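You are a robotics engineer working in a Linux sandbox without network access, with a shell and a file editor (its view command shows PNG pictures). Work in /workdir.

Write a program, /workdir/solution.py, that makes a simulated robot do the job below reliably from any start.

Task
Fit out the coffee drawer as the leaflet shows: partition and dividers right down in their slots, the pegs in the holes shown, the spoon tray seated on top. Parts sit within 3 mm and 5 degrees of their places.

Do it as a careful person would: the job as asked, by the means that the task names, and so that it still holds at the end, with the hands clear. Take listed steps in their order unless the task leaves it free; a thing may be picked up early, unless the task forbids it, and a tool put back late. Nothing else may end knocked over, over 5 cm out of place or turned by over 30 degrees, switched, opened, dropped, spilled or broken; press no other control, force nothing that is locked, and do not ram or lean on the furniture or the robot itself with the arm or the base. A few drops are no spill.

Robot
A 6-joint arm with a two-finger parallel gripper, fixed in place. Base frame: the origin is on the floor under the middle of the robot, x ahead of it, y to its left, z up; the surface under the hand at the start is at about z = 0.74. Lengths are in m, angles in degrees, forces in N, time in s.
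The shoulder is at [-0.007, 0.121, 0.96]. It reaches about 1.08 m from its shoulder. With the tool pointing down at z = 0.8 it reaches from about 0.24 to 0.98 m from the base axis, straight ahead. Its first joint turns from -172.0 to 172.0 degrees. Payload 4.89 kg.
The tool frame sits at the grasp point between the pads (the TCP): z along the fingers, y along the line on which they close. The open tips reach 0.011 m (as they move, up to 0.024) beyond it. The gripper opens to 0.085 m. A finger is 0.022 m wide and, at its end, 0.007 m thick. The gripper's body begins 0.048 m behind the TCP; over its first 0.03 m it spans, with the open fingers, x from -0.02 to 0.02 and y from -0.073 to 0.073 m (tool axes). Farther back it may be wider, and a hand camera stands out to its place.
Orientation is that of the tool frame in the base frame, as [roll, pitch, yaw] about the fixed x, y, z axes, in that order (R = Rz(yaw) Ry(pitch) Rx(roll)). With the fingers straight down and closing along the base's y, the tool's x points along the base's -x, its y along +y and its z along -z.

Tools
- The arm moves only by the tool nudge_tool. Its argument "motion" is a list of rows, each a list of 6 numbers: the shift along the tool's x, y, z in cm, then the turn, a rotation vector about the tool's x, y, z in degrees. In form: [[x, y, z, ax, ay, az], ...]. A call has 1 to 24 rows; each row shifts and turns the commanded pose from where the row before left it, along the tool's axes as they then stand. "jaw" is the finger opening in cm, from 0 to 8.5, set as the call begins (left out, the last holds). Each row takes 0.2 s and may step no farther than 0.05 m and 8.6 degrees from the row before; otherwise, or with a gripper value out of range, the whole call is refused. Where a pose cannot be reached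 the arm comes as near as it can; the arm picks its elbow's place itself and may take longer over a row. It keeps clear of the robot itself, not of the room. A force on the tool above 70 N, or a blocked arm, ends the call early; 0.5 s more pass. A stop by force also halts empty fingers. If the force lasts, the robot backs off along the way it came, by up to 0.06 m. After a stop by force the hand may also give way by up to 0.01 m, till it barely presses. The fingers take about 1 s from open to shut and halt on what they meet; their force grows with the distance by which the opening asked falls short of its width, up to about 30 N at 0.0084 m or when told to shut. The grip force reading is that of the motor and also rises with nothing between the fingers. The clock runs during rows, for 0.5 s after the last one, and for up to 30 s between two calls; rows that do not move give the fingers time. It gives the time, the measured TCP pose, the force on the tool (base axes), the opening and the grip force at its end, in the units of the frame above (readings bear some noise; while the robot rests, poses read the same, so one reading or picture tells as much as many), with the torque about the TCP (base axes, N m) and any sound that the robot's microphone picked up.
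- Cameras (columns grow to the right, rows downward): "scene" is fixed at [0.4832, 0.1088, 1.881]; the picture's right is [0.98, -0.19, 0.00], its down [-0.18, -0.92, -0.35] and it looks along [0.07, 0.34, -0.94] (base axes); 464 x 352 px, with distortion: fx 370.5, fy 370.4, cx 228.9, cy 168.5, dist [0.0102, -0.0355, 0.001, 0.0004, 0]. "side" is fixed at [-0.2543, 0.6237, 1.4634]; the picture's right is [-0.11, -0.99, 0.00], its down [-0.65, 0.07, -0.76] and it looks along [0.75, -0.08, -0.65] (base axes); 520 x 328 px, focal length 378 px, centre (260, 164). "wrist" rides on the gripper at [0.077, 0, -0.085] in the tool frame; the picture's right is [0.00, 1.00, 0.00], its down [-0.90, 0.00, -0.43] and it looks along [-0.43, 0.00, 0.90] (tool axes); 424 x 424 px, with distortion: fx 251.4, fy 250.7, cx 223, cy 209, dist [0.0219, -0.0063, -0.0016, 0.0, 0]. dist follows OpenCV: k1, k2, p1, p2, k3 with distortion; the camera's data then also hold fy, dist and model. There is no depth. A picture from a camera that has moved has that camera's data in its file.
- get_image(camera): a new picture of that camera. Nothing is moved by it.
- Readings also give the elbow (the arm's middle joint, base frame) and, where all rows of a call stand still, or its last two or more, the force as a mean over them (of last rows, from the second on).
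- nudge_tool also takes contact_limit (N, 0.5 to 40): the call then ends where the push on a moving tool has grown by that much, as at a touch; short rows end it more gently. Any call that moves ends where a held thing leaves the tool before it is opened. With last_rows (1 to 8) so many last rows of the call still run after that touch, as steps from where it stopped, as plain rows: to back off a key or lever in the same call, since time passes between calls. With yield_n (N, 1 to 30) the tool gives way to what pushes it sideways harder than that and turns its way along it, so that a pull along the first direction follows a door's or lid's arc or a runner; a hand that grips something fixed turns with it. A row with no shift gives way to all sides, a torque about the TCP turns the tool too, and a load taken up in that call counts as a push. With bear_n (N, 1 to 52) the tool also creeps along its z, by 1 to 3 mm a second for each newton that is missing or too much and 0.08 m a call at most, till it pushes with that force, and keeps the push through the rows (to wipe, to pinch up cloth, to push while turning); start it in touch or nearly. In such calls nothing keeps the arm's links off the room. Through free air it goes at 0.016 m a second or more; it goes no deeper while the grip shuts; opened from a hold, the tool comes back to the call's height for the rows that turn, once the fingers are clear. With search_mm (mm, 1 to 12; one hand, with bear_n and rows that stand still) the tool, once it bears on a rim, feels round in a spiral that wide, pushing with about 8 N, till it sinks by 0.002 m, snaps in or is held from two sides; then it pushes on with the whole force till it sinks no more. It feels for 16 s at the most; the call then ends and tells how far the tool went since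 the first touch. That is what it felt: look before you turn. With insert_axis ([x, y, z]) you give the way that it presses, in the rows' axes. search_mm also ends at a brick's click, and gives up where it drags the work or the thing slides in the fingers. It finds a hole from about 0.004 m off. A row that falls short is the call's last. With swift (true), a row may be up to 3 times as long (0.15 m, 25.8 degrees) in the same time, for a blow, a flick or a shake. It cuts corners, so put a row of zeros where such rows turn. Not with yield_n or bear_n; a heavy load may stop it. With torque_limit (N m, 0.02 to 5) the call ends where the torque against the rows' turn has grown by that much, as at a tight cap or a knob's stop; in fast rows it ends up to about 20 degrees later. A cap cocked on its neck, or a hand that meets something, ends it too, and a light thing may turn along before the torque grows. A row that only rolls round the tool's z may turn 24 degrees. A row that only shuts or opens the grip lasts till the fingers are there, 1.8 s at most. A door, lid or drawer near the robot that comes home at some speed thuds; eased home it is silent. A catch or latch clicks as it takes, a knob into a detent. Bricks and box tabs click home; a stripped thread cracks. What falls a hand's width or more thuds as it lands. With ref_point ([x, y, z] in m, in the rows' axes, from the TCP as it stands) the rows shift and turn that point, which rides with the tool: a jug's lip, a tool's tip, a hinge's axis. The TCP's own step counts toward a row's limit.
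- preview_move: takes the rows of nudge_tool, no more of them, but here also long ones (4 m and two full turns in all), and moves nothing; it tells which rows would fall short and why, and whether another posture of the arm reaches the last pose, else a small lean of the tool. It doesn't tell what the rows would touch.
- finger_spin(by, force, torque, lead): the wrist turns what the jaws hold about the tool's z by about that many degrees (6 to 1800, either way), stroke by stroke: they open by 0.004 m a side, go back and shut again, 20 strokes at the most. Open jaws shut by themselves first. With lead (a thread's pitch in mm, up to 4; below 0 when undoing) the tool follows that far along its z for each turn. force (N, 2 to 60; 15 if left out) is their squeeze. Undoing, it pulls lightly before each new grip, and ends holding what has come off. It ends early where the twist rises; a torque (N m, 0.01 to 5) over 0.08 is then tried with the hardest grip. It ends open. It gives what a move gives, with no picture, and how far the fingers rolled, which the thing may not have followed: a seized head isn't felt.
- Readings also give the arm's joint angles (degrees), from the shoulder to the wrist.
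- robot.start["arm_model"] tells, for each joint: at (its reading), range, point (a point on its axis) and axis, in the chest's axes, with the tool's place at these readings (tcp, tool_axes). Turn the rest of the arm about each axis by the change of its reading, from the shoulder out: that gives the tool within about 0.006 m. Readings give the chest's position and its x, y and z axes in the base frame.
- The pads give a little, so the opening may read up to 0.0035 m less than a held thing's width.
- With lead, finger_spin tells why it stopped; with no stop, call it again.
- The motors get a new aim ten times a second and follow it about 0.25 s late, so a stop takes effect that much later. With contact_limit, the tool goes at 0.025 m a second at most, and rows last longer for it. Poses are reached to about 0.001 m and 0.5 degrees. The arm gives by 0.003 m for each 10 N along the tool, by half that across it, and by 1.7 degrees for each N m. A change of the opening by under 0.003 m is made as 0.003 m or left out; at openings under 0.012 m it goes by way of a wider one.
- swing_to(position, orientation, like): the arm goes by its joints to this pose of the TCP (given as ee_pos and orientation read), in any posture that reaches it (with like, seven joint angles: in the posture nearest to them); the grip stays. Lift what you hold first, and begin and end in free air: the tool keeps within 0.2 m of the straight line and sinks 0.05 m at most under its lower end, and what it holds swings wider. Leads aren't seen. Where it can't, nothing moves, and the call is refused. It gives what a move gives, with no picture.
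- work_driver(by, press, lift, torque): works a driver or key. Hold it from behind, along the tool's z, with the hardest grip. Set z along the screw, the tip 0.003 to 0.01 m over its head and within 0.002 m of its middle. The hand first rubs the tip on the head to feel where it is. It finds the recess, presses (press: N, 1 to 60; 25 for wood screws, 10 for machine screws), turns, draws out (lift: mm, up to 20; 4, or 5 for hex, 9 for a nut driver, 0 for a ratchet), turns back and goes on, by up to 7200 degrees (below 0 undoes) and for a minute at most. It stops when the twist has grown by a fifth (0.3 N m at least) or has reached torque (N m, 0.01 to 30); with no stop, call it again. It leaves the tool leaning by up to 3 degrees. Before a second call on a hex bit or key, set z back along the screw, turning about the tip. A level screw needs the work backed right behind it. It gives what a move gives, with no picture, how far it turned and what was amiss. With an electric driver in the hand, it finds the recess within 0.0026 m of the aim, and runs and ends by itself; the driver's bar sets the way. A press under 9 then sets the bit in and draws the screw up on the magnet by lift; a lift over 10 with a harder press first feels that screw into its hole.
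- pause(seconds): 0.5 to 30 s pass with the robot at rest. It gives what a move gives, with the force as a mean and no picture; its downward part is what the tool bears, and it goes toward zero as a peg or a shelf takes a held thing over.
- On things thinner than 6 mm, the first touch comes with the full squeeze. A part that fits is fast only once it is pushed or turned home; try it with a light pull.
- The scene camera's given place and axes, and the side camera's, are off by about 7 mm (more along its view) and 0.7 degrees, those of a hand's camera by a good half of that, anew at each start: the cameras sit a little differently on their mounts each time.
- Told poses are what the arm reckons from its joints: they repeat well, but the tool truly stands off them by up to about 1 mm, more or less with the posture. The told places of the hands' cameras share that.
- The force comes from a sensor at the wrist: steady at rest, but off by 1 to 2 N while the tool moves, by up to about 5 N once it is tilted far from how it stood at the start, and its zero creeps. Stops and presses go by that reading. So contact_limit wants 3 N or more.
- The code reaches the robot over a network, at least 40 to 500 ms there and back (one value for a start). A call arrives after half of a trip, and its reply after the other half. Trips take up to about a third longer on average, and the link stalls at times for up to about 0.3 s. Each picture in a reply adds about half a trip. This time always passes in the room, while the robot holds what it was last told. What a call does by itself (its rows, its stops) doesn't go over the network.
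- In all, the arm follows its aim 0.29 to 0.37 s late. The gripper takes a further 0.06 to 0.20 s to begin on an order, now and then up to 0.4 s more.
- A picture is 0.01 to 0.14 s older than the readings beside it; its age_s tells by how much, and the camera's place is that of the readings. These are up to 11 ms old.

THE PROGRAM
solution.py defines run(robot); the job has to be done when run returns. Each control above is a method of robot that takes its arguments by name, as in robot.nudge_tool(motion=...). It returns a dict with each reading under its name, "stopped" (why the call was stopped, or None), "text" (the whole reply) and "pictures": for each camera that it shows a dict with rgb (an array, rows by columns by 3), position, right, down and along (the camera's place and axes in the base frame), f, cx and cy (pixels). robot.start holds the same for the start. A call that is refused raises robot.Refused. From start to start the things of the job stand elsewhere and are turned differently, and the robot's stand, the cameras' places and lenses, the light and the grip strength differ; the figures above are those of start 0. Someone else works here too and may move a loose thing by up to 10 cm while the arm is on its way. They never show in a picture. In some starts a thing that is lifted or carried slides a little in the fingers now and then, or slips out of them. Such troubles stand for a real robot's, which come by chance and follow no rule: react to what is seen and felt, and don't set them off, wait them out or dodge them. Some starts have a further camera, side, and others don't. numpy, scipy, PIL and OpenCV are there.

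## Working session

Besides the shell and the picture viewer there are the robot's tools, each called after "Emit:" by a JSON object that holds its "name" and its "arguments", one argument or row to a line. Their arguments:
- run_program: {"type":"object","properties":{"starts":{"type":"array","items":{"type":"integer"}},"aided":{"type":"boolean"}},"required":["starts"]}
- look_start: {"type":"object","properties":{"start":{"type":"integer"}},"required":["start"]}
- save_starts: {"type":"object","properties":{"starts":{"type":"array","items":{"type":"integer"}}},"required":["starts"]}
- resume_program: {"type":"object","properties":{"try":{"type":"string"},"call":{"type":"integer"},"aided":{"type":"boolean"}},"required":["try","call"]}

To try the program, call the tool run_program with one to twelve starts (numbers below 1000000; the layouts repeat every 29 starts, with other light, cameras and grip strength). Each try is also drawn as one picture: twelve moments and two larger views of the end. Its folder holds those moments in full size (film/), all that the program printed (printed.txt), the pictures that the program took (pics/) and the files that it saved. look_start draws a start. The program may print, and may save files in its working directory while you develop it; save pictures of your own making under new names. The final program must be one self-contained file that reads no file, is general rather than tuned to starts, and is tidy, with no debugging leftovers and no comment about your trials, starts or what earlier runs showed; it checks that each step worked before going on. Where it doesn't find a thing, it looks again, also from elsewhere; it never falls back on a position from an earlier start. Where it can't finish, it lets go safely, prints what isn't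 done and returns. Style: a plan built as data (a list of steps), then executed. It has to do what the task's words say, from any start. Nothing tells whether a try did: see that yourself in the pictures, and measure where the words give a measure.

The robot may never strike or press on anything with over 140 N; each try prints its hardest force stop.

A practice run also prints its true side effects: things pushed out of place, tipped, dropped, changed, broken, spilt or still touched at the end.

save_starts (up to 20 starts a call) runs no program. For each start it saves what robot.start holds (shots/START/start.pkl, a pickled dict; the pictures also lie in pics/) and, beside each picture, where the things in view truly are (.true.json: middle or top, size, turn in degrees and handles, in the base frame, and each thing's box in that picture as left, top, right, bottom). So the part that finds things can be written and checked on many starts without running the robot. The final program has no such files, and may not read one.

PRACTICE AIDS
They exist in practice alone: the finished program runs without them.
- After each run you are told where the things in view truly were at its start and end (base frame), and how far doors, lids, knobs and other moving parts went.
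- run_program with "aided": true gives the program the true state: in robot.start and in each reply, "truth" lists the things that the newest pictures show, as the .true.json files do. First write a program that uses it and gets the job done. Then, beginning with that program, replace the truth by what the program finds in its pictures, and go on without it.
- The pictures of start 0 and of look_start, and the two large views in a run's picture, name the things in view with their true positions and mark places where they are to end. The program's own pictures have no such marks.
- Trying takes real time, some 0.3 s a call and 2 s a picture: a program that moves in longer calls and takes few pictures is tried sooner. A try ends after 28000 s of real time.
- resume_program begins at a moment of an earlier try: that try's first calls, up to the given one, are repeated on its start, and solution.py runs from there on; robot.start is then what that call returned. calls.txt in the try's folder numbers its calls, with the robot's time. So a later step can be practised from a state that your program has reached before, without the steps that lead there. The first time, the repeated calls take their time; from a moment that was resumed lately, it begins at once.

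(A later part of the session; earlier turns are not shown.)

```bash
cd /workdir && cat src/60_survey.py src/70_job.py
```

```text
# ------------------------------------------------------------------------ keeping track of things

# Viewpoints in the drawer's frame: x, y, heading, tilt, distance.
HOLE_VIEWS = ((0, 0, 180, 0, 0.21), (0, 0, 135, 25, 0.22), (0, 0, 90, 0, 0.30), (0, 0, 90, 22, 0.23),
              (0, 0, 45, 25, 0.22), (0, 0, 0, 0, 0.21), (0, 0, 0, -15, 0.28))
RACK_VIEWS = ((-0.47, -0.03, 90, 0, 0.40), (-0.47, 0.0, 150, 10, 0.38))
LOOSE_VIEWS = ((0.25, -0.12, 90, 0, 0.37), (0.27, -0.08, 20, 15, 0.36), (0.27, 0.10, 20, 15, 0.36),
               (0.29, 0.10, 90, 5, 0.37), (0.22, 0.18, 100, 25, 0.35))
WAY_VIEWS = ((-0.25, -0.06, 165, 15, 0.40), (-0.20, -0.06, 90, -8, 0.42), (-0.30, -0.08, 90, 25, 0.42))
SEARCH_SPOTS = ((0.3, -0.15), (0.3, 0.15), (0, 0), (0, -0.27), (-0.25, 0), (-0.3, -0.27), (-0.5, 0))
RACK_AREA, LOOSE_AREA = ((-0.62, -0.36), (-0.25, 0.22)), ((0.11, 0.50), (-0.34, 0.36))
WAY_AREA = ((-0.66, 0.08), (-0.38, 0.25))
LEAST_MERIT = 0.3


class Bench:
    """Finds the drawer, the things round it and the parts, and finds parts again that have moved."""

    def __init__(self, cell):
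        self.cell, self.drawer, self.rack, self.fitted = cell, None, None, {}
        self.earlier_views, self.earlier_plates = [], []

    def loose(self, *kinds):
        return [part for part in self.cell.parts if part.kind in kinds and part not in self.fitted.values()]

    def others(self, part):
        return [other for other in self.cell.parts if other is not part]

    def screens(self, *ignored):
        """What may stand between the camera and a part."""
        parts = [part for part in self.cell.parts if part.kind.colour != "red" and part not in ignored]
        return placed(WALL_BOXES, self.drawer) + self.cell.fixtures["leaflet"] + [box for part in parts for box in part.boxes]

    def sweep(self, spots, z=TABLE_Z):
        views = [self.cell.look_at(moved(self.drawer, (x, y, z)), yaw_of(self.drawer) + heading, tilt, distance)
                 for x, y, heading, tilt, distance in spots]
        return [self.masked(view) for view in views if view]

    def masked(self, view):
        """The view without what the hand holds."""
        held = self.cell.held
        if held:
            view.free[view.cover(moved(view.tool @ held.pose, held.outline), 4)] = 0
        return view

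    def survey(self):
        """Until the leaflet is found, all the room behind the drawer counts as taken."""
        cell = self.cell
        self.drawer = self.sight_drawer()
        cell.fixtures["leaflet"] = [Box.spanning((-0.40, 0.17), (0.13, 0.5), (TABLE_Z, 1.1)).at(self.drawer)]
        self.measure_drawer()
        self.locate_leaflet()
        self.locate_rack(self.sweep(RACK_VIEWS))
        self.locate_loose(self.sweep(LOOSE_VIEWS))
        del cell.fixtures["unseen"]

    def sight_drawer(self):
        """A first idea of the drawer's frame, from the fixed camera or else from the hand's."""
        cell, base = self.cell, self.cell.kinematics.base
        scene = View(cell.robot.start["pictures"]["scene"])
        drawer = find_drawer(scene, base, 20)
        aim = cell.bearing(scene.on_plane(scene.centre[None], TABLE_Z)[0])
        for offset in (-40, 40):
            if drawer is None:
                cell.go(cell.hub(aim + offset))
                drawer = find_drawer(View(cell.robot.get_image(camera="scene")["pictures"]["scene"]), base, 16)
        for offset in (0, 15, -15, 30, -30, 45):
            if drawer is None:
                cell.go(shift(z=0.08) @ cell.hub(aim + offset) @ shift(x=-0.12) @ turn(y=-10))
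                drawer = find_drawer(cell.look(), base, 16)
        if drawer is None:
            raise GiveUp("the drawer is not to be seen")
        return drawer

    def measure_drawer(self):
        """Finds the drawer's frame exactly, and with it how the hand camera sits."""
        for _ in range(3):
            views = self.sweep(HOLE_VIEWS, BOARD_Z)
            frames = [find_drawer(view, self.cell.kinematics.base, 22) for view in views]
            frames = [frame for frame in frames if frame is not None]
            if not frames:
                continue
            self.drawer = min(frames, key=lambda frame: sum(apart(frame, other)[0] for other in frames))
            mount, drawer, misfit = calibrate(views, self.drawer)
            note("cal", len(frames), pp(mount), pp(drawer), misfit)
            if len(frames) > 1 and len(views) > 4 and misfit < 0.6:
                self.cell.correction = mount
                return self.set_drawer(level_pose(*drawer[:2, 3], 0, yaw_of(drawer)))
        raise GiveUp("the drawer's holes are not to be seen")

    def locate_leaflet(self):
        for heading in (90, 70, 110):
            leaflet = find_leaflet(self.sweep([(-0.1, 0.25, heading, 48, 0.45)], 0.95), self.drawer)
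            if leaflet is not None:
                self.cell.fixtures["leaflet"] = placed(LEAFLET_BOXES, leaflet)
                return

    def locate_rack(self, views):
        """Finds the rack and the plates that are left in it."""
        cell = self.cell
        cell.tint = views[0].tint
        slots = [slot for slot in range(len(RACK_ORDER)) if PLAN[slot].label not in self.fitted]
        yaws = np.arange(0, 360, 2) if self.rack is None else yaw_of(inv(self.drawer) @ self.rack) + np.arange(-60, 61, 2)
        rack, score = search(views, rack_patches(slots), self.drawer, *RACK_AREA, yaws)
        note("rack", pp(inv(self.drawer) @ rack), score)
        if score < 0.4:
            raise Trouble("the rack is not to be seen")
        self.rack = rack
        cell.fixtures.update(rack=[RACK_BASE.at(rack)], rails=placed(RACK_RAILS, rack))
        for plate in self.loose(*RACK_ORDER):
            cell.parts.remove(plate)
        cell.parts += filter(None, (find_racked(views, rack, slot) for slot in slots))

    def track_drawer(self, views):
        """Follows the drawer if it has moved."""
        boxes = self.screens() + [box for part in self.fitted.values() for box in part.boxes]
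        fit = fit_pose(views, self.drawer, HOLE_OUTLINES, (0.003, 0.003, 0, 0, 0, 1), (4, 2, 2), boxes)
        note("track", pp(inv(self.drawer) @ fit.pose), fit.support, fit.count)
        if fit.support < 0.6 or np.dot(apart(self.drawer, fit.pose), (1, 0.002)) > 0.0018:
            self.relocate_drawer()

    def relocate_drawer(self):
        views = self.sweep(HOLE_VIEWS[::2], BOARD_Z)
        starts = [self.drawer] + [find_drawer(view, self.cell.kinematics.base, 16) for view in views]
        fit = max((fit_pose(views, start, HOLE_OUTLINES, (0.003, 0.003, 0, 0, 0, 1), (6, 3, 2, 2),
                            placed(WALL_BOXES, start)) for start in starts if start is not None),
                  key=lambda fit: fit.merit)
        note("RELOCATE", pp(inv(self.drawer) @ fit.pose), fit.support, fit.count)
        if fit.support > 0.5 and fit.count > 150:
            self.set_drawer(fit.pose)

    def set_drawer(self, drawer):
        for part in self.fitted.values():
            part.pose = drawer @ inv(self.drawer) @ part.pose
        self.drawer, self.cell.fixtures["drawer"] = drawer, placed(DRAWER_BOXES, drawer)

    def still_there(self, view, part):
        """Where a view shows a part that was known before; None if it has gone."""
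        fit = refine([view], part, self.others(part), self.screens(part))
        note("seen", part.kind.name, pp(inv(part.pose) @ fit.pose), fit.support, fit.count)
        return fit.pose if fit.support > 0.55 and fit.count >= 40 else None

    def missing(self, kind):
        return sum(step.kind is kind for step in PLAN) - sum(part.kind is kind for part in self.cell.parts)

    def locate_loose(self, views):
        """Finds the block, the tray and the pegs as they are laid out."""
        parts, where = self.cell.parts, (views, self.drawer, LOOSE_AREA)
        parts += filter(None, [find_block(*where, self.screens())])
        parts += filter(None, [find_tray(*where, parts, self.screens())])
        parts += find_pegs(*where, parts, self.screens(), self.missing(PEG))
        for part in self.loose(BLOCK, TRAY, PEG):
            note("loose", part.kind.name, pp(inv(self.drawer) @ part.pose))

    # --- finding parts again

    def photograph_way(self):
        """Takes pictures of where a plate will be carried, from which to tell where it lies if it falls."""
        x, y, _ = moved(inv(self.drawer), self.rack[:3, 3])
        self.cell.arm.set_gap(OPEN)
        self.earlier_views = self.sweep([*WAY_VIEWS, (x + 0.04, 0.7 * y, 90, -8, 0.42), (x + 0.02, 0.7 * y, 20, 15, 0.40)])
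        self.earlier_plates = self.loose(*RACK_ORDER)

    def look_round(self, point):
        bearing = self.cell.bearing(point)
        self.cell.arm.set_gap(OPEN)
        views = [self.cell.look_at(np.r_[point[:2], max(point[2], BOARD_Z)], bearing + heading, tilt, 0.33)
                 for heading, tilt in ((-80, 14), (0, -12), (0, 25), (80, 14))]
        return [view for view in views if view]

    def hunt_in(self, views, kind):
        boxes = self.cell.boxes("rails")
        for view in views:
            ahead = view.eye + view.rays(view.pixels)
            view.free[np.isfinite(self.cell.fixtures["leaflet"][0].entry(view.eye, ahead))] = 0
        return Hunt(kind, [Clues(view, boxes).by_colour(kind, self.cell.parts) for view in views], boxes)

    def follow(self, part):
        """Looks from all round at a part whose pose is only roughly known; forgets it if it is not there."""
        parts, kind = self.cell.parts, part.kind
        views = self.look_round(part.pose[:3, 3])
        parts.remove(part)
        pose, merit = self.hunt_in(views, kind).run(np.tile(part.pose, (20, 1, 1)))
        if kind not in RACK_ORDER:
            fit = refine(views, Part(kind, pose), parts, self.screens(), (0.003, 0.003, 0.003, 5, 5, 5), (4, 3, 2, 2))
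            pose, merit = fit.pose, merit * (fit.support > 0.4)
        note("FOUND" if merit > LEAST_MERIT else "NOT FOUND", kind.name, pp(inv(self.drawer) @ pose), merit, pp(pose))
        if merit > LEAST_MERIT:
            parts.append(settled(kind, pose))
            parts[-1].astray |= self.over_drawer(pose[:3, 3])
        return merit > LEAST_MERIT

    def confirm(self, kind, pose, merit):
        """Tells whether a close look bears out a pose that a wide hunt has given."""
        note("HUNT", kind.name, pp(inv(self.drawer) @ pose), merit)
        if merit < 0.6 * LEAST_MERIT:
            return False
        self.cell.parts.append(Part(kind, pose))
        return self.follow(self.cell.parts[-1])

    def over_drawer(self, point):
        return FLOOR_BOX.at(self.drawer).distance(np.r_[point[:2], FLOOR_Z]) < 0.005

    def find_again(self, kind, near):
        if kind in RACK_ORDER:
            self.find_plates()
        else:
            self.find_red_parts(kind, near)
        if self.missing(kind):
            raise Trouble(f"a {kind.name} is not to be found")

    def find_plates(self):
        """Looks for the missing plates in the rack, then wherever the pictures have changed."""
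        self.locate_rack(self.look_round(self.rack[:3, 3]))
        kinds = [kind for kind in dict.fromkeys(RACK_ORDER) for _ in range(self.missing(kind))]
        if not kinds:
            return
        gone = [plate for plate in self.earlier_plates
                if all(apart(plate.pose, other.pose)[0] > 0.004 for other in self.loose(plate.kind))]
        pairs = [(self.cell.look_from([earlier.tool]), earlier) for earlier in self.earlier_views]
        for kind in kinds if pairs else ():
            boxes = self.cell.boxes("rails")
            hunt = Hunt(kind, [Clues(view, boxes).by_change(earlier, gone) for view, earlier in pairs if view], boxes)
            self.confirm(kind, *hunt.run(hunt.seeds(self.drawer, *WAY_AREA)))

    def find_red_parts(self, wanted, near):
        """Looks for the missing pegs or tray round a point first, then all over the table."""
        area = ((-0.17, 0.17), (-0.17, 0.17))
        for spot in [near, *moved(self.drawer, np.insert(SEARCH_SPOTS, 2, TABLE_Z, 1))]:
            if not self.missing(wanted):
                return
            views, frame = self.look_round(np.r_[spot[:2], BOARD_Z]), shift(*spot[:2])
            self.check_loose(views)
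            if not self.loose(BLOCK):
                self.cell.parts += filter(None, [find_block(views, frame, area, self.screens())])
            for kind in (TRAY, PEG):
                while self.missing(kind):
                    hunt = self.hunt_in(views, kind)
                    if not self.confirm(kind, *hunt.run(hunt.seeds(frame, *area))):
                        break

    def check_loose(self, views):
        """Forgets the things on the table that these views show to have gone."""
        for part in self.loose(BLOCK, TRAY, PEG):
            fit = refine(views, part, self.others(part), self.screens(part))
            if fit.count > 60 and fit.support > 0.5:
                part.pose = fit.pose
            elif sum(view.sees(part.pose[None, :3, 3], self.screens(part))[0] for view in views) > 1:
                self.cell.parts.remove(part)


# ------------------------------------------------------------------------------------- the job

ATTEMPTS = 14


class Job:
    """Carries out the plan's steps, checking each."""

    def __init__(self, robot):
        self.cell = Cell(robot)
        self.arm, self.bench = self.cell.arm, Bench(self.cell)
        self.hand = Hand(self.bench)
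        self.fitter = Fitter(self.hand)

    def carry_out(self, step):
        for _ in range(ATTEMPTS):
            try:
                if self.attempt(step):
                    return
            except Trouble as trouble:
                note("TROUBLE", step.label, trouble)
                self.hand.note_loss()
        raise GiveUp(f"the {step.label} would not go in")

    def attempt(self, step):
        bench, hand, kind = self.bench, self.hand, step.kind
        if self.cell.held:
            note("PUT BACK")
            hand.set_down(hand.origin)
        if bench.missing(kind):
            if bench.over_drawer(hand.last_seen) and self.inspect(step):
                return True
            bench.find_again(kind, hand.last_seen)
        parts = bench.loose(kind)
        parts = [part for part in parts if part.astray] or parts[:1 if kind in RACK_ORDER else None]
        places = bench.drawer @ step.place @ kind.turns[:1 if kind in RACK_ORDER else None]
        transfer = self.best_transfer(parts, places, fitting_grips)
        if transfer is None:
            self.restage(parts, places)
            return False
        if kind in RACK_ORDER and not transfer.part.astray:
            bench.photograph_way()
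        hand.take(transfer)
        if not self.fitter.insert(inv(bench.drawer) @ transfer.place):
            return False
        self.cell.parts.remove(hand.let_go())
        return self.inspect(step)

    def best_transfer(self, parts, places, grips):
        """Of parts of one kind, the easiest to bring to one of the places; those standing go first."""
        transfers = []
        for part in sorted(parts, key=lambda part: -round(part.pose[2, 2])):
            if not transfers or part.pose[2, 2] > 0.5:
                transfers += filter(None, [plan_transfer(self.cell, part, places, grips)])
        return max(transfers, key=lambda transfer: transfer.score, default=None)

    # --- making a part easier to take

    def restage(self, parts, places):
        """Moves a part that no grip brings home to where one does, or a stage nearer to that."""
        note("restage")
        stages = self.stages(parts[0], places)
        for rests in stages:
            transfer = self.best_transfer(parts, rests, all_grips)
            if transfer:
                note("STAGE", pp(inv(self.bench.drawer) @ transfer.place))
                self.hand.take(transfer)
                return self.hand.set_down(transfer.place)
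        if not any(self.make_room(part, stages[0]) for part in parts):
            raise GiveUp(f"no grip reaches the {parts[0].kind.name}")

    def stages(self, part, places):
        """Sets of free poses in front of the drawer.  From each, a grip leads to the one before or to the places."""
        bench, cell, kind = self.bench, self.cell, part.kind
        view, = bench.sweep([(0, -0.26, 90, 0, 0.42)])
        spheres, boxes = part_spheres(kind), cell.boxes(part)

        def free(pose):
            points = moved(pose, spheres[:, :3])
            below = np.c_[points[:, :2], np.full(len(points), TABLE_Z)]
            littered = (view.read(view.marks["warm"], view.project(below)) > 0) & view.sees(below, cell.boxes())
            return littered.mean() < 0.1 and all((box.distance(points) > spheres[:, 3]).all() for box in boxes)

        def on_table(*stances):
            poses = [spot @ turn(z=yaw) @ stance for spot in spots for yaw in range(0, 360, 30) for stance in stances]
            return [pose for pose in poses if all(free(shift(*aside) @ pose) for aside in ring(0.02, 0, 4))]

        spots = [bench.drawer @ shift(x, y) for x, y in product(np.arange(-0.3, 0.25, 0.1), (-0.23, -0.28))]
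        spots = [spot for spot in spots if norm((spot[:3, 3] - cell.kinematics.base)[:2]) > 0.43]
        spots = sorted(spots, key=lambda spot: norm(spot[:3, 3] - part.pose[:3, 3]))[:2 if kind is PEG else None]
        ready, *others = stances_on_table(kind)
        onward = [(plan_transfer(cell, part, places, start=pose), pose) for pose in on_table(ready)]
        best = max((transfer.score for transfer, _ in onward if transfer), default=0)
        ready = [pose @ spin for transfer, pose in onward if transfer and transfer.score > best - 1.5 for spin in kind.turns]
        leaning = list(filter(free, (bench.drawer @ pose for pose in stances_on_panel(kind))))
        return [np.reshape(poses, (-1, 4, 4)) for poses in (ready, leaning, on_table(*others))]

    def make_room(self, part, places):
        """Shifts the block a little if that frees a part."""
        for block in self.bench.loose(BLOCK):
            start = block.pose
            away = np.sign(moved(inv(start), part.pose[:3, 3])[1])
            for along, across in product((0, 0.02, -0.02), (0.015, 0.025)):
                block.pose = goal = start @ shift(along, -away * across)
                spheres = part_spheres(BLOCK)
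                fits = all((box.distance(moved(goal, spheres[:, :3])) > 0.005).all() for box in self.cell.boxes(block, part))
                frees = fits and plan_transfer(self.cell, part, places, all_grips)
                block.pose = start
                transfer = frees and plan_transfer(self.cell, block, goal @ BLOCK.turns)
                if transfer:
                    note("make room", along, across)
                    self.hand.take(transfer._replace(place=goal @ transfer.turn))
                    self.hand.set_down(goal @ transfer.turn)
                    return True
        return False

    # --- checking

    def inspect(self, step):
        """Looks from three sides whether the step's part sits in its place."""
        bench = self.bench
        x, y, z = moved(step.place, step.kind.half[2] * UP)
        views = bench.sweep([(x, y, heading, 22, 0.24) for heading in (175, 90, 5)], z)
        bench.track_drawer(views)
        part = Part(step.kind, bench.drawer @ step.place)
        fit = refine(views, part, bench.others(part), bench.screens(), (0.002, 0.002, 0.004, 1, 1, 1), (4, 2, 2))
        error = inv(part.pose) @ fit.pose
        note("verify", step.label, pp(error), fit.support, fit.count)
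        if fit.support < 0.5 or norm(error[:2, 3]) > 0.005 or error[2, 3] > 0.003:
            note("NOT SEATED")
            return False
        self.cell.parts.append(part)
        bench.fitted[step.label] = part
        return True


def run(robot):
    job = Job(robot)
    try:
        job.bench.survey()
        for step in PLAN:
            job.carry_out(step)
    except (Trouble, GiveUp) as trouble:
        print("Stopped:", trouble)
        note("Stopped:", trouble)
    job.cell.go(job.cell.hub(job.cell.bearing(job.arm.pose[:3, 3])))
    left = [step.label for step in PLAN if step.label not in job.bench.fitted]
    print("Not done: " + ", ".join(left) if left else "The drawer is fitted out.")
```

```bash
cd /workdir && cat src/65_hand.py src/45_stray.py
```

```text
# ------------------------------------------------------------------ taking, holding and leaving


class Hand:
    """Takes parts, watches how they sit in the fingers, and lets them go."""

    def __init__(self, bench):
        self.bench, self.cell, self.arm = bench, bench.cell, bench.cell.arm
        self.grip = self.origin = None
        self.last_seen = self.arm.pose[:3, 3]

    def take(self, transfer):
        cell, arm, part, grip = self.cell, self.arm, transfer.part, transfer.grip
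        note("take", part.kind.name, pp(grip.tool), grip.opening, transfer.score)
        self.last_seen = part.pose[:3, 3].copy()
        arm.set_gap(grip.opening)
        tool = self.close_in(part, transfer.turn @ grip.tool)
        if not cell.feel(tool, 6, 0.005) and not cell.feel(tool, 4, 0.005) and apart(tool, arm.pose)[0] > 0.002:
            self.give_up(tool, f"the hand met something on its way to the {part.kind.name}")
        arm.set_gap(0)
        cell.parts.remove(part)
        if abs(arm.gap - grip.width) > 0.004:
            self.give_up(tool, f"the fingers missed the {part.kind.name}", grip.opening)
        self.grip, self.origin, cell.held = grip, part.pose @ transfer.turn, Part(part.kind, inv(grip.tool))
        self.slide_to(inv(arm.pose) @ self.origin)
        if part.astray and not cell.feel(shift(z=LIFT) @ arm.aim, 20):
            cell.feel(tool, 6)
            cell.held = None
            self.give_up(tool, f"the {part.kind.name} is stuck", grip.opening)
        self.lift_clear()

    def give_up(self, tool, why, opening=None):
        """Leaves a grip that has not worked, so as not to try it again."""
        if opening:
            self.arm.set_gap(opening)
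        self.cell.shunned.append(tool)
        self.cell.glide(approach(tool))
        raise Trouble(why)

    def lift_clear(self):
        """Raises the hand straight up until what it holds is out of any slot."""
        poses = np.array([shift(z=rise) @ self.tool_for(self.origin) for rise in np.arange(LIFT, 0.11, 0.01)])
        self.cell.glide(poses[(self.cell.clearance(poses) > LEAST_GAP).argmax()])

    def close_in(self, part, hold):
        """Comes near a part, looking at it first from clear above and then from close by."""
        cell = self.cell
        near, spheres = approach(part.pose @ hold), cell.spheres()
        if part.astray:
            cell.go(near)
            return part.pose @ hold
        rise = RIM_Z - (moved(near, spheres[:, :3])[:, 2] - spheres[:, 3]).min()
        for height in [rise, 0] if rise > 0.012 and cell.clearance(shift(z=rise) @ near)[0] > 0 else [0]:
            cell.go(shift(z=height) @ approach(part.pose @ hold))
            pose = self.bench.still_there(cell.look(), part)
            if pose is None:
                cell.parts.remove(part)
                raise Trouble(f"the {part.kind.name} is not where it was")
            part.pose = pose
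            if cell.clearance(pose @ hold, ignored=[part])[0] < 0:
                raise Trouble(f"the {part.kind.name} has moved out of reach")
        return part.pose @ hold

    def slide_to(self, pose):
        """Takes the held part to sit as near this pose in the tool's frame as the pads allow."""
        held = self.cell.held
        change = pose @ inv(held.pose)
        held.pose = shift(change[0, 3], 0, change[2, 3]) @ turn(y=turn_of(change)[1]) @ held.pose

    def check_hold(self):
        """Looks how the part sits in the fingers.  Of a plate the camera tells only how far along it is held."""
        cell, held, view = self.cell, self.cell.held, self.cell.look()
        avoid = {view: red_cover(view, cell.parts, 1)} if held.kind.colour == "red" else None
        down = view.tool[:3, :3].T @ -UP
        freedom, starts, least = (0.003, 0.002, 0, 0, 0, 1), [held.pose], 0.002
        if held.kind not in RACK_ORDER:
            freedom, least = (0.005, 0.002, 0.006, 0, 5, 1), 0.003
            starts += [shift(*0.007 * down) @ turn(y=angle) @ held.pose for angle in (-8, 0, 8)]
        fits = [fit_pose([view], start, silhouette(held.kind), freedom, (10, 5, 2, 2), carried=True, avoid=avoid)
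                for start in starts]
        fit = max(fits, key=lambda fit: fit.merit + 5 * (fit is fits[0]))
        slide = inv(held.pose) @ fit.pose
        note("inhand", pp(slide), fit.support, fit.count)
        if fit.support > 0.6 and (np.hypot(*slide[(0, 2), 3]) > least or abs(turn_of(slide)[1]) > 4):
            self.slide_to(fit.pose)
            note("SLID")

    def tool_for(self, pose):
        """The tool pose that brings the held part to this pose."""
        return pose @ inv(self.cell.held.pose)

    @property
    def part_pose(self):
        return self.arm.pose @ self.cell.held.pose

    def let_go(self):
        cell, arm = self.cell, self.arm
        part = Part(cell.held.kind, self.part_pose)
        arm.set_gap(self.grip.opening)
        cell.held, self.last_seen = None, part.pose[:3, 3].copy()
        cell.parts.append(part)
        cell.glide(approach(arm.aim))
        return part

    def set_down(self, place):
        """Lowers the held part until it bears, leaves it there and looks how it has come to rest."""
        kind = self.cell.held.kind
        self.cell.go(shift(z=LIFT + 0.02) @ self.tool_for(place))
        self.cell.touch(shift(z=-0.012) @ self.tool_for(place), 4 if kind is PEG else 6)
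        part = self.let_go()
        if kind is BLOCK:
            part.pose = place
        else:
            self.bench.follow(part)

    def note_loss(self):
        """Forgets a part that has left the fingers; tells whether one has."""
        cell, arm = self.cell, self.arm
        arm.rest()
        lost = cell.held is not None and abs(arm.gap - self.grip.width) > 0.004
        if lost:
            note("LOST", cell.held.kind.name, pp(inv(self.bench.drawer) @ self.part_pose))
            self.last_seen, cell.held = self.part_pose[:3, 3], None
        return lost


# -------------------------------------------------------------------------------------- fitting

GIVE, HOME = 0.0003, 0.003

# The heights above its seat from which a part is felt in, and those at which side loads are eased.
FUNNEL = (0.082, 0.071, 0.069, 0.067, 0.065, 0.062, 0.054, 0.030)
STAGES = {PARTITION: FUNNEL, LONG: FUNNEL, CROSS: (0.084, 0.058, 0.043, 0.028, 0.018), PEG: (0.020,), TRAY: (0.026,)}


class Fitter:
    """Feels the held part into its place."""

    def __init__(self, hand):
        self.hand, self.cell, self.arm = hand, hand.cell, hand.arm

    def insert(self, place):
        """Tells whether the part went to this place in the drawer; if not, it is left held above it."""
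        hand, cell, kind = self.hand, self.cell, self.cell.held.kind
        for attempt in range(3):
            if attempt == 2:
                hand.bench.relocate_drawer()
            goal = hand.bench.drawer @ place
            if kind is PEG:
                self.sound(goal)
            else:
                if kind in RACK_ORDER:
                    self.level()
                cell.go(shift(z=STAGES[kind][0] + 0.022) @ hand.tool_for(goal))
                hand.check_hold()
            if self.feel_in(goal):
                return True
            cell.glide(shift(z=STAGES[kind][0] + 0.04 + (goal - hand.part_pose)[2, 3]) @ self.arm.aim)
        return False

    def level(self):
        """Presses the held plate on a flat top of the drawer, so that it sits square and at a known depth."""
        hand, cell, kind = self.hand, self.cell, self.cell.held.kind
        top = level_pose(LANE_X, -0.127, PANEL_Z, 0) if kind is CROSS else level_pose(-0.2815, 0, RIM_Z, 90)
        rest = hand.bench.drawer @ top @ shift(z=kind.half[2])
        cell.go(shift(z=0.045) @ hand.tool_for(rest))
        if cell.feel(shift(z=-0.015) @ hand.tool_for(rest), 10):
            raise Trouble(f"the {kind.name} met nothing")
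        note("level", pp(inv(rest) @ hand.part_pose), self.arm.reading["wrist_force"])
        hand.slide_to(inv(self.arm.pose) @ rest @ shift(x=(inv(rest) @ hand.part_pose)[0, 3]))
        cell.glide(shift(z=LIFT) @ self.arm.aim)

    def sound(self, place):
        """Touches the board beside the hole with the held peg, to learn how far it stands out of the fingers."""
        hand, cell = self.hand, self.cell
        asides = lattice((-0.5, 0.5), (-0.5, 0.5), 0) @ hand.bench.drawer[:3, :3].T * HOLE_PITCH
        rests = np.array([shift(*aside + PIN_LENGTH * UP) @ place for aside in asides])
        rest = rests[cell.clearance(hand.tool_for(rests), self.arm.gap).argmax()]
        cell.go(shift(z=0.030) @ hand.tool_for(rest))
        if not cell.touch(shift(z=-0.012) @ hand.tool_for(rest), 4):
            raise Trouble("the peg met nothing")
        note("sound", (hand.part_pose - rest)[2, 3] * 1000)
        hand.slide_to(inv(self.arm.pose) @ shift(z=(rest - hand.part_pose)[2, 3]) @ hand.part_pose)
        cell.glide(shift(z=0.025) @ self.arm.aim)

    def feel_in(self, place):
        arm, kind = self.arm, self.cell.held.kind
        (hover, *stages), seat = STAGES[kind], self.hand.tool_for(place)
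        self.cell.glide(shift(z=hover + 0.016) @ seat)
        arm.retrim()
        if not self.cell.feel(shift(z=hover) @ seat, 6):
            return False
        zero = arm.load
        if kind is CROSS:
            seat = self.butt_against_partition(place)
        for stage in stages:
            seat, arrived = self.ease_to(seat, stage, zero)
            if not arrived:
                self.hand.slide_to(inv(seat) @ place)
                return False
        self.cell.feel(shift(z=-0.008) @ seat, 12 if stages else 5)
        note("lowered", [0, 0], (arm.pose - seat)[2, 3] * 1000)
        if (arm.pose - seat)[2, 3] < HOME or stages:
            return (arm.pose - seat)[2, 3] < HOME
        arm.rest(2, bear_n=10, search_mm=7, insert_axis=[float(value) for value in -arm.aim[2, :3]])
        note("SEARCH", pp(inv(seat) @ arm.pose), arm.reading["stopped"])
        if "left the tool" in str(arm.reading["stopped"]):
            raise Trouble(arm.reading["stopped"])
        return (arm.pose - seat)[2, 3] < HOME or (kind is TRAY and "it sank" in str(arm.reading["stopped"]))

    def butt_against_partition(self, place):
        """Dips the divider's end below the partition's top, touches the partition, and levels it there."""
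        corner = shift(CROSS.half[0], 0, -CROSS.half[2])

        def dipped(gap, height, pitch=5):
            return self.hand.tool_for(place @ corner @ shift(-gap, 0, height) @ turn(y=pitch) @ inv(corner))

        self.cell.glide(dipped(0.005, 0.080))
        self.cell.feel(dipped(0.005, 0.064), 4)
        self.cell.feel(dipped(-0.005, 0.064), 3, 0.001)
        gap = -(inv(place @ corner) @ self.hand.part_pose @ corner)[0, 3] + 0.0001
        note("butt", gap * 1000)
        self.cell.feel(dipped(gap + 0.0003, 0.066, 0), 6)
        return self.hand.tool_for(place @ shift(x=-gap))

    def ease_to(self, seat, height, zero):
        """Lowers a plate to this height, giving way to side loads: the eased seat, and whether it got there."""
        for _ in range(4):
            arrived = self.cell.feel(shift(z=height) @ seat, 6)
            load = self.arm.load - zero
            note("  stage", height, arrived, round((self.arm.pose - seat)[2, 3] * 1000, 1), (seat[:3, :3].T @ load[:3]).round(1), (seat[:3, :3].T @ load[3:]).round(2))
            side = load[:3] * (1, 1, 0)
            if norm(side) < 1.4 and abs(load[5]) < 0.1:
                break
            give = GIVE * side * (1 + 1 / max(norm(side), 1))
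            seat = shift(*seat[:3, 3] + give) @ turn(z=3 * load[5]) @ shift(*-seat[:3, 3]) @ seat
        return seat, arrived and load[2] < 4


# ------------------------------------------------------------------- finding what has fallen

DIRECTIONS, FAR = 12, 2.0

# The rounds of a hunt: how many poses are kept, the blur of the edges, and the range of step sizes.
HUNT = ((80, 3, (0.012, 0.004)), (40, 1.5, (0.006, 0.002)), (12, 0.5, (0.003, 0.0006)))


def edge_maps(image):
    """For each direction of an edge, how clearly one shows at each pixel, from 0 to 1."""
    dx, dy = (cv2.Sobel(image, -1, *order, scale=1 / 8) for order in ((1, 0), (0, 1)))
    maps = []
    for angle in np.arange(DIRECTIONS) * np.pi / DIRECTIONS:
        cos, sin = float(np.cos(angle)), float(np.sin(angle))
        stroke = cv2.line(np.zeros((7, 7), np.float32), *np.rint(3 + 3 * np.outer((1, -1), (cos, sin))).astype(int), 1)
        across, along = (norm(cv2.filter2D(slope, -1, stroke / stroke.sum()), axis=2)
                         for slope in (cos * dy - sin * dx, cos * dx + sin * dy))
        strength = np.maximum(across - 1.5 * along - 0.008, 0)
        maps.append(strength / (cv2.dilate(strength, np.ones((3, 3), np.uint8)) + 0.03))
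    return np.array(maps)


def log_image(rgb):
    return np.log(np.maximum(cv2.GaussianBlur(rgb, (0, 0), 0.7), 0) + 15)


class Clues:
    """What one view tells of where a fallen part may lie: its area, its edges and what stands in front."""

    def __init__(self, view, boxes):
        self.view, self.area, self.edges = view, None, None
        ahead = view.eye + view.rays(view.pixels[::2, ::2])
        depth = np.min([box.entry(view.eye, ahead) for box in boxes], axis=0, initial=FAR)
        self.depth = cv2.resize(depth, view.free.shape[::-1], interpolation=cv2.INTER_NEAREST) * view.free
        self.depth[[0, -1]] = self.depth[:, [0, -1]] = 0

    def use_edges(self, layers):
        self.edges = {blur: np.array([cv2.GaussianBlur(layer, (0, 0), blur) * np.sqrt(1 + blur) for layer in layers])
                      for _, blur, _ in HUNT}

    def by_colour(self, kind, known):
        """Goes by the part's colour, where no known thing accounts for it."""
        if kind.colour == "red":
            self.area = red_marks(self.view, known)["red"]
        else:
            self.area = np.minimum(self.view.marks["wood"], np.where(self.depth < FAR, 0.3, 1))
        if kind is PEG:
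            too_wide = cv2.morphologyEx(np.uint8(self.area > 0), cv2.MORPH_OPEN, np.ones((27, 27), np.uint8))
            self.area[too_wide > 0] = 0
        if kind in RACK_ORDER:
            self.use_edges(edge_maps(log_image(self.view.rgb)))
        return self

    def by_change(self, earlier, gone):
        """Goes by what differs from an earlier view of the same place, which showed the parts that have gone."""
        view = self.view
        spots = earlier.project(view.eye + view.rays(view.pixels) * 0.42).astype(np.float32)
        before = cv2.remap(earlier.rgb, spots, None, cv2.INTER_CUBIC, borderMode=cv2.BORDER_REPLICATE)
        change = log_image(view.rgb) - log_image(before)
        change -= np.median(change, (0, 1))
        amount, warm = norm(cv2.GaussianBlur(change, (0, 0), 1), axis=2), view.marks["warm"]
        self.area = np.minimum(soft(amount, 0.12, 0.08), warm + 1)
        for part in gone:
            vacated = view.cover(moved(part.pose, part.outline), 3)
            self.area[vacated] = np.minimum(warm[vacated], 0.3)
        self.use_edges(np.minimum(edge_maps(log_image(view.rgb)), 1.5 * edge_maps(change)))
        return self

    def locate(self, points):
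        """Rows and columns of points, and whether they are in sight."""
        pixels = np.clip(np.rint(self.view.project(points)), 0, np.subtract(self.area.shape[::-1], 1)).astype(int)
        rows, columns = pixels[..., 1], pixels[..., 0]
        return rows, columns, (points - self.view.eye) @ self.view.pose[:3, 2] < self.depth[rows, columns] + 0.002

    def area_votes(self, points):
        rows, columns, seen = self.locate(points)
        return self.area[rows, columns] * seen, seen

    def edge_votes(self, kind, lines, poses, blur):
        """How clearly these lines on a box show at each of its poses."""
        points = all_moved(poses, lines.reshape(-1, 3)).reshape(len(poses), *lines.shape)
        rows, columns, seen = self.locate(points)
        run = np.diff(self.view.project(points[:, :, (0, -1)]), axis=2)
        direction = np.rint(np.arctan2(run[..., 1], run[..., 0]) / np.pi * DIRECTIONS).astype(int) % DIRECTIONS
        eyes = np.einsum("ni,nij->nj", self.view.eye - poses[:, :3, 3], poses[:, :3, :3])
        faces = np.trunc(lines.mean(1) / kind.half * 1.001)
        seen &= (eyes[:, None] * faces > kind.half).any(2)[..., None]
        return (self.edges[blur][direction, rows, columns] - 0.25) * seen, seen


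def all_moved(poses, points):
    return points @ poses[:, :3, :3].transpose(0, 2, 1) + poses[:, None, :3, 3]


def mean_vote(votes):
    """The mean of what the views say of each pose; where few of them see it, it counts for less."""
    total, count = (sum(vote[k].reshape(len(vote[k]), -1).sum(1) for vote in votes) for k in (0, 1))
    return total / (count + 0.5 * votes[0][1][0].size)


def body_points(kind):
    if kind is PEG:
        return np.vstack([moved(turn(z=30 * k), ring(0.0095, z, 6)) for k, z in enumerate(np.linspace(-0.0275, 0.0275, 6))])
    xs, ys, zs = (np.linspace(-half, half, count) for half, count in zip(kind.half - 0.002, (8, 3, 3)))
    return lattice(xs, ys, zs[::2]) if kind is TRAY else lattice(xs, 0, zs)


def solid_points(kind):
    """The body's points, and more of them near its ends so that it cannot be taken to pierce a wall."""
    body = body_points(kind)
    ends = body[abs(body[:, 0]) > kind.half[0] - 0.003]
    return body if kind is PEG else np.vstack([body, ends * (0.94, 1, 1), ends * (0.88, 1, 1)])


def pale_points(kind):
    """Points on a peg's pin or under a tray's feet."""
    if kind is PEG:
        return np.vstack([ring(0.002, -PEG_BODY / 2 - depth, 4) for depth in (0.005, 0.008)])
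    return lattice((-0.088, -0.076, -0.064, 0.064, 0.076, 0.088), (-0.021, 0, 0.021), -kind.half[2] - 0.005)


def rim_lines(kind):
    """Points along a plate's edges: two lines to each long one, one to each short one."""
    (x, y, z), shares = kind.half, np.linspace(0.08, 0.92, 4)
    return np.array([lattice(side * x * shares, face * y, edge * z) for side, face, edge in product((-1, 1), repeat=3)]
                    + [lattice(end * x, face * y, z * (2 * shares - 1)) for end, face in product((-1, 1), repeat=2)])


def notch_lines(kind):
    _, y, z = kind.half
    return np.array([lattice(notch + side, face * y, kind.notched_side * z * np.linspace(0.2, 0.9, 4))
                     for notch, side, face in product(kind.notches, (-0.0032, 0.0032), (-1, 1))])


def climb(merit, poses, spreads, rng, tries=30):
    """Improves each pose by random changes of shrinking size; gives the poses, best first, and their merits."""
    for spread in spreads:
        changes = rng.normal(size=(len(poses), tries, 6)) * (rng.random((len(poses), tries, 6)) < 0.5) * spread
        changes[:, 0] = 0
        steps = np.tile(np.eye(4), (len(poses) * tries, 1, 1))
        steps[:, :3, :3] = Rotation.from_rotvec(changes.reshape(-1, 6)[:, 3:]).as_matrix()
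        steps[:, :3, 3] = changes.reshape(-1, 6)[:, :3]
        trials = poses.repeat(tries, 0) @ steps
        merits = merit(trials).reshape(len(poses), tries)
        poses = trials[np.arange(len(poses)) * tries + merits.argmax(1)]
    order = np.argsort(-merits.max(1))
    return poses[order], merits.max(1)[order]


class Hunt:
    """A search in all six freedoms for a part that may lie anyhow."""

    def __init__(self, kind, clues, boxes):
        self.kind, self.clues, self.boxes = kind, clues, boxes
        self.body, self.solid = body_points(kind), solid_points(kind)
        self.rng = np.random.default_rng(0)

    def sunk(self, points):
        """How deep points lie in the table or in known things."""
        depth, flat = TABLE_Z - points[..., 2], points.reshape(-1, 3)
        low, high = flat.min(0), flat.max(0)
        for box in self.boxes:
            if (box.corners.max(0) > low).all() and (box.corners.min(0) < high).all():
                depth = np.maximum(depth, (box.half - abs(moved(inv(box.pose), points))).min(-1))
        return np.maximum(depth, 0)

    def shown(self, poses, eye):
        """How large the part looks from a point, next to its largest face."""
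        rays = np.einsum("ni,nij->nj", eye - poses[:, :3, 3], poses[:, :3, :3])
        faces = abs(rays) / norm(rays, axis=1, keepdims=True) * self.kind.half.min() / self.kind.half
        return norm(faces[:, :2], axis=1) + 0.8 * faces[:, 2] if self.kind is PEG else faces.sum(1)

    def edge_merit(self, lines, poses, blur=0.5):
        return mean_vote([clue.edge_votes(self.kind, lines, poses, blur) for clue in self.clues])

    def merit(self, poses, blur=0.5):
        """About 1 where the views show all of the part."""
        votes = [clue.area_votes(all_moved(poses, self.body)) for clue in self.clues]
        if self.kind in RACK_ORDER:
            merit = mean_vote(votes) / 2 + self.edge_merit(rim_lines(self.kind), poses, blur)
        else:
            merit = np.mean([np.minimum(vote, 1.5 * vote).mean(1) * self.shown(poses, clue.view.eye)
                             for clue, (vote, _) in zip(self.clues, votes)], axis=0)
        return merit - 80 * self.sunk(all_moved(poses, self.solid)).mean(1)

    def seeds(self, frame, xs, ys, count=8000):
        """Random poses, mostly nearly level, about the points that the views vote for."""
        spots = moved(frame, lattice(np.arange(*xs, 0.006), np.arange(*ys, 0.006), np.arange(TABLE_Z + 0.003, 0.89, 0.006)))
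        votes = mean_vote([clue.area_votes(spots[:, None]) for clue in self.clues])
        likely = np.argsort(-votes)[:6000]
        likely = likely[self.sunk(spots[likely]) == 0]
        weights = np.exp(8 * votes[likely])
        angles = self.rng.uniform(-180, 180, (count, 3))
        angles[:, 1] *= self.rng.choice((0.05, 0.15, 0.5), count)
        poses = np.tile(np.eye(4), (count, 1, 1))
        poses[:, :3, :3] = Rotation.from_euler("xyz", angles, degrees=True).as_matrix()
        poses[:, :3, 3] = spots[self.rng.choice(likely, count, p=weights / weights.sum())]
        return poses @ turn(y=90) if self.kind is PEG else poses

    def run(self, poses):
        """Narrows these poses down to the best, turned the right way round: that pose and its merit."""
        spread = np.r_[np.ones(3), 1 / np.sqrt(np.sum(self.kind.half ** 2) - self.kind.half ** 2)]
        for count, blur, sizes in HUNT:
            merit = partial(self.merit, blur=blur)
            poses = poses[np.argsort(-merit(poses))[:count]]
            poses, merits = climb(merit, poses, np.outer(np.geomspace(*sizes, 10), spread), self.rng)
        return max((poses[0], poses[0] @ turn(x=180)), key=self.signs), merits[0]

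    def signs(self, pose):
        """How well the notches, the pin or the feet show where they would be."""
        if self.kind in RACK_ORDER:
            return 0.02 * pose[2, 2] + (self.edge_merit(notch_lines(self.kind), pose[None])[0] if self.kind.notches else 0)
        points, votes = moved(pose, pale_points(self.kind)), []
        for clue in self.clues:
            rows, columns, seen = clue.locate(points)
            seen &= self.kind.box.at(pose).entry(clue.view.eye, points) > 1
            votes.append(((clue.view.marks["pale"][rows, columns] * seen)[None], seen[None]))
        return mean_vote(votes)[0]


def settled(kind, pose):
    """The part at this pose, made exactly level if it rests as such parts are laid out."""
    stances = {PEG: (PEG_LYING, PEG_ON_PIN, PEG_IN_BLOCK), TRAY: (TRAY_ON_FEET,)}.get(kind, ())
    for stance in stances:
        ground = max(pose @ kind.turns @ inv(stance), key=lambda frame: frame[2, 2])
        level = level_pose(*pose[:2, 3], 0, yaw_of(ground)) @ stance
        if abs(level - pose)[2, 3] < 0.004 and norm((level - pose)[:3, 2]) * kind.half.max() < 0.005:
            return Part(kind, level)
    return Part(kind, pose, astray=True)
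```

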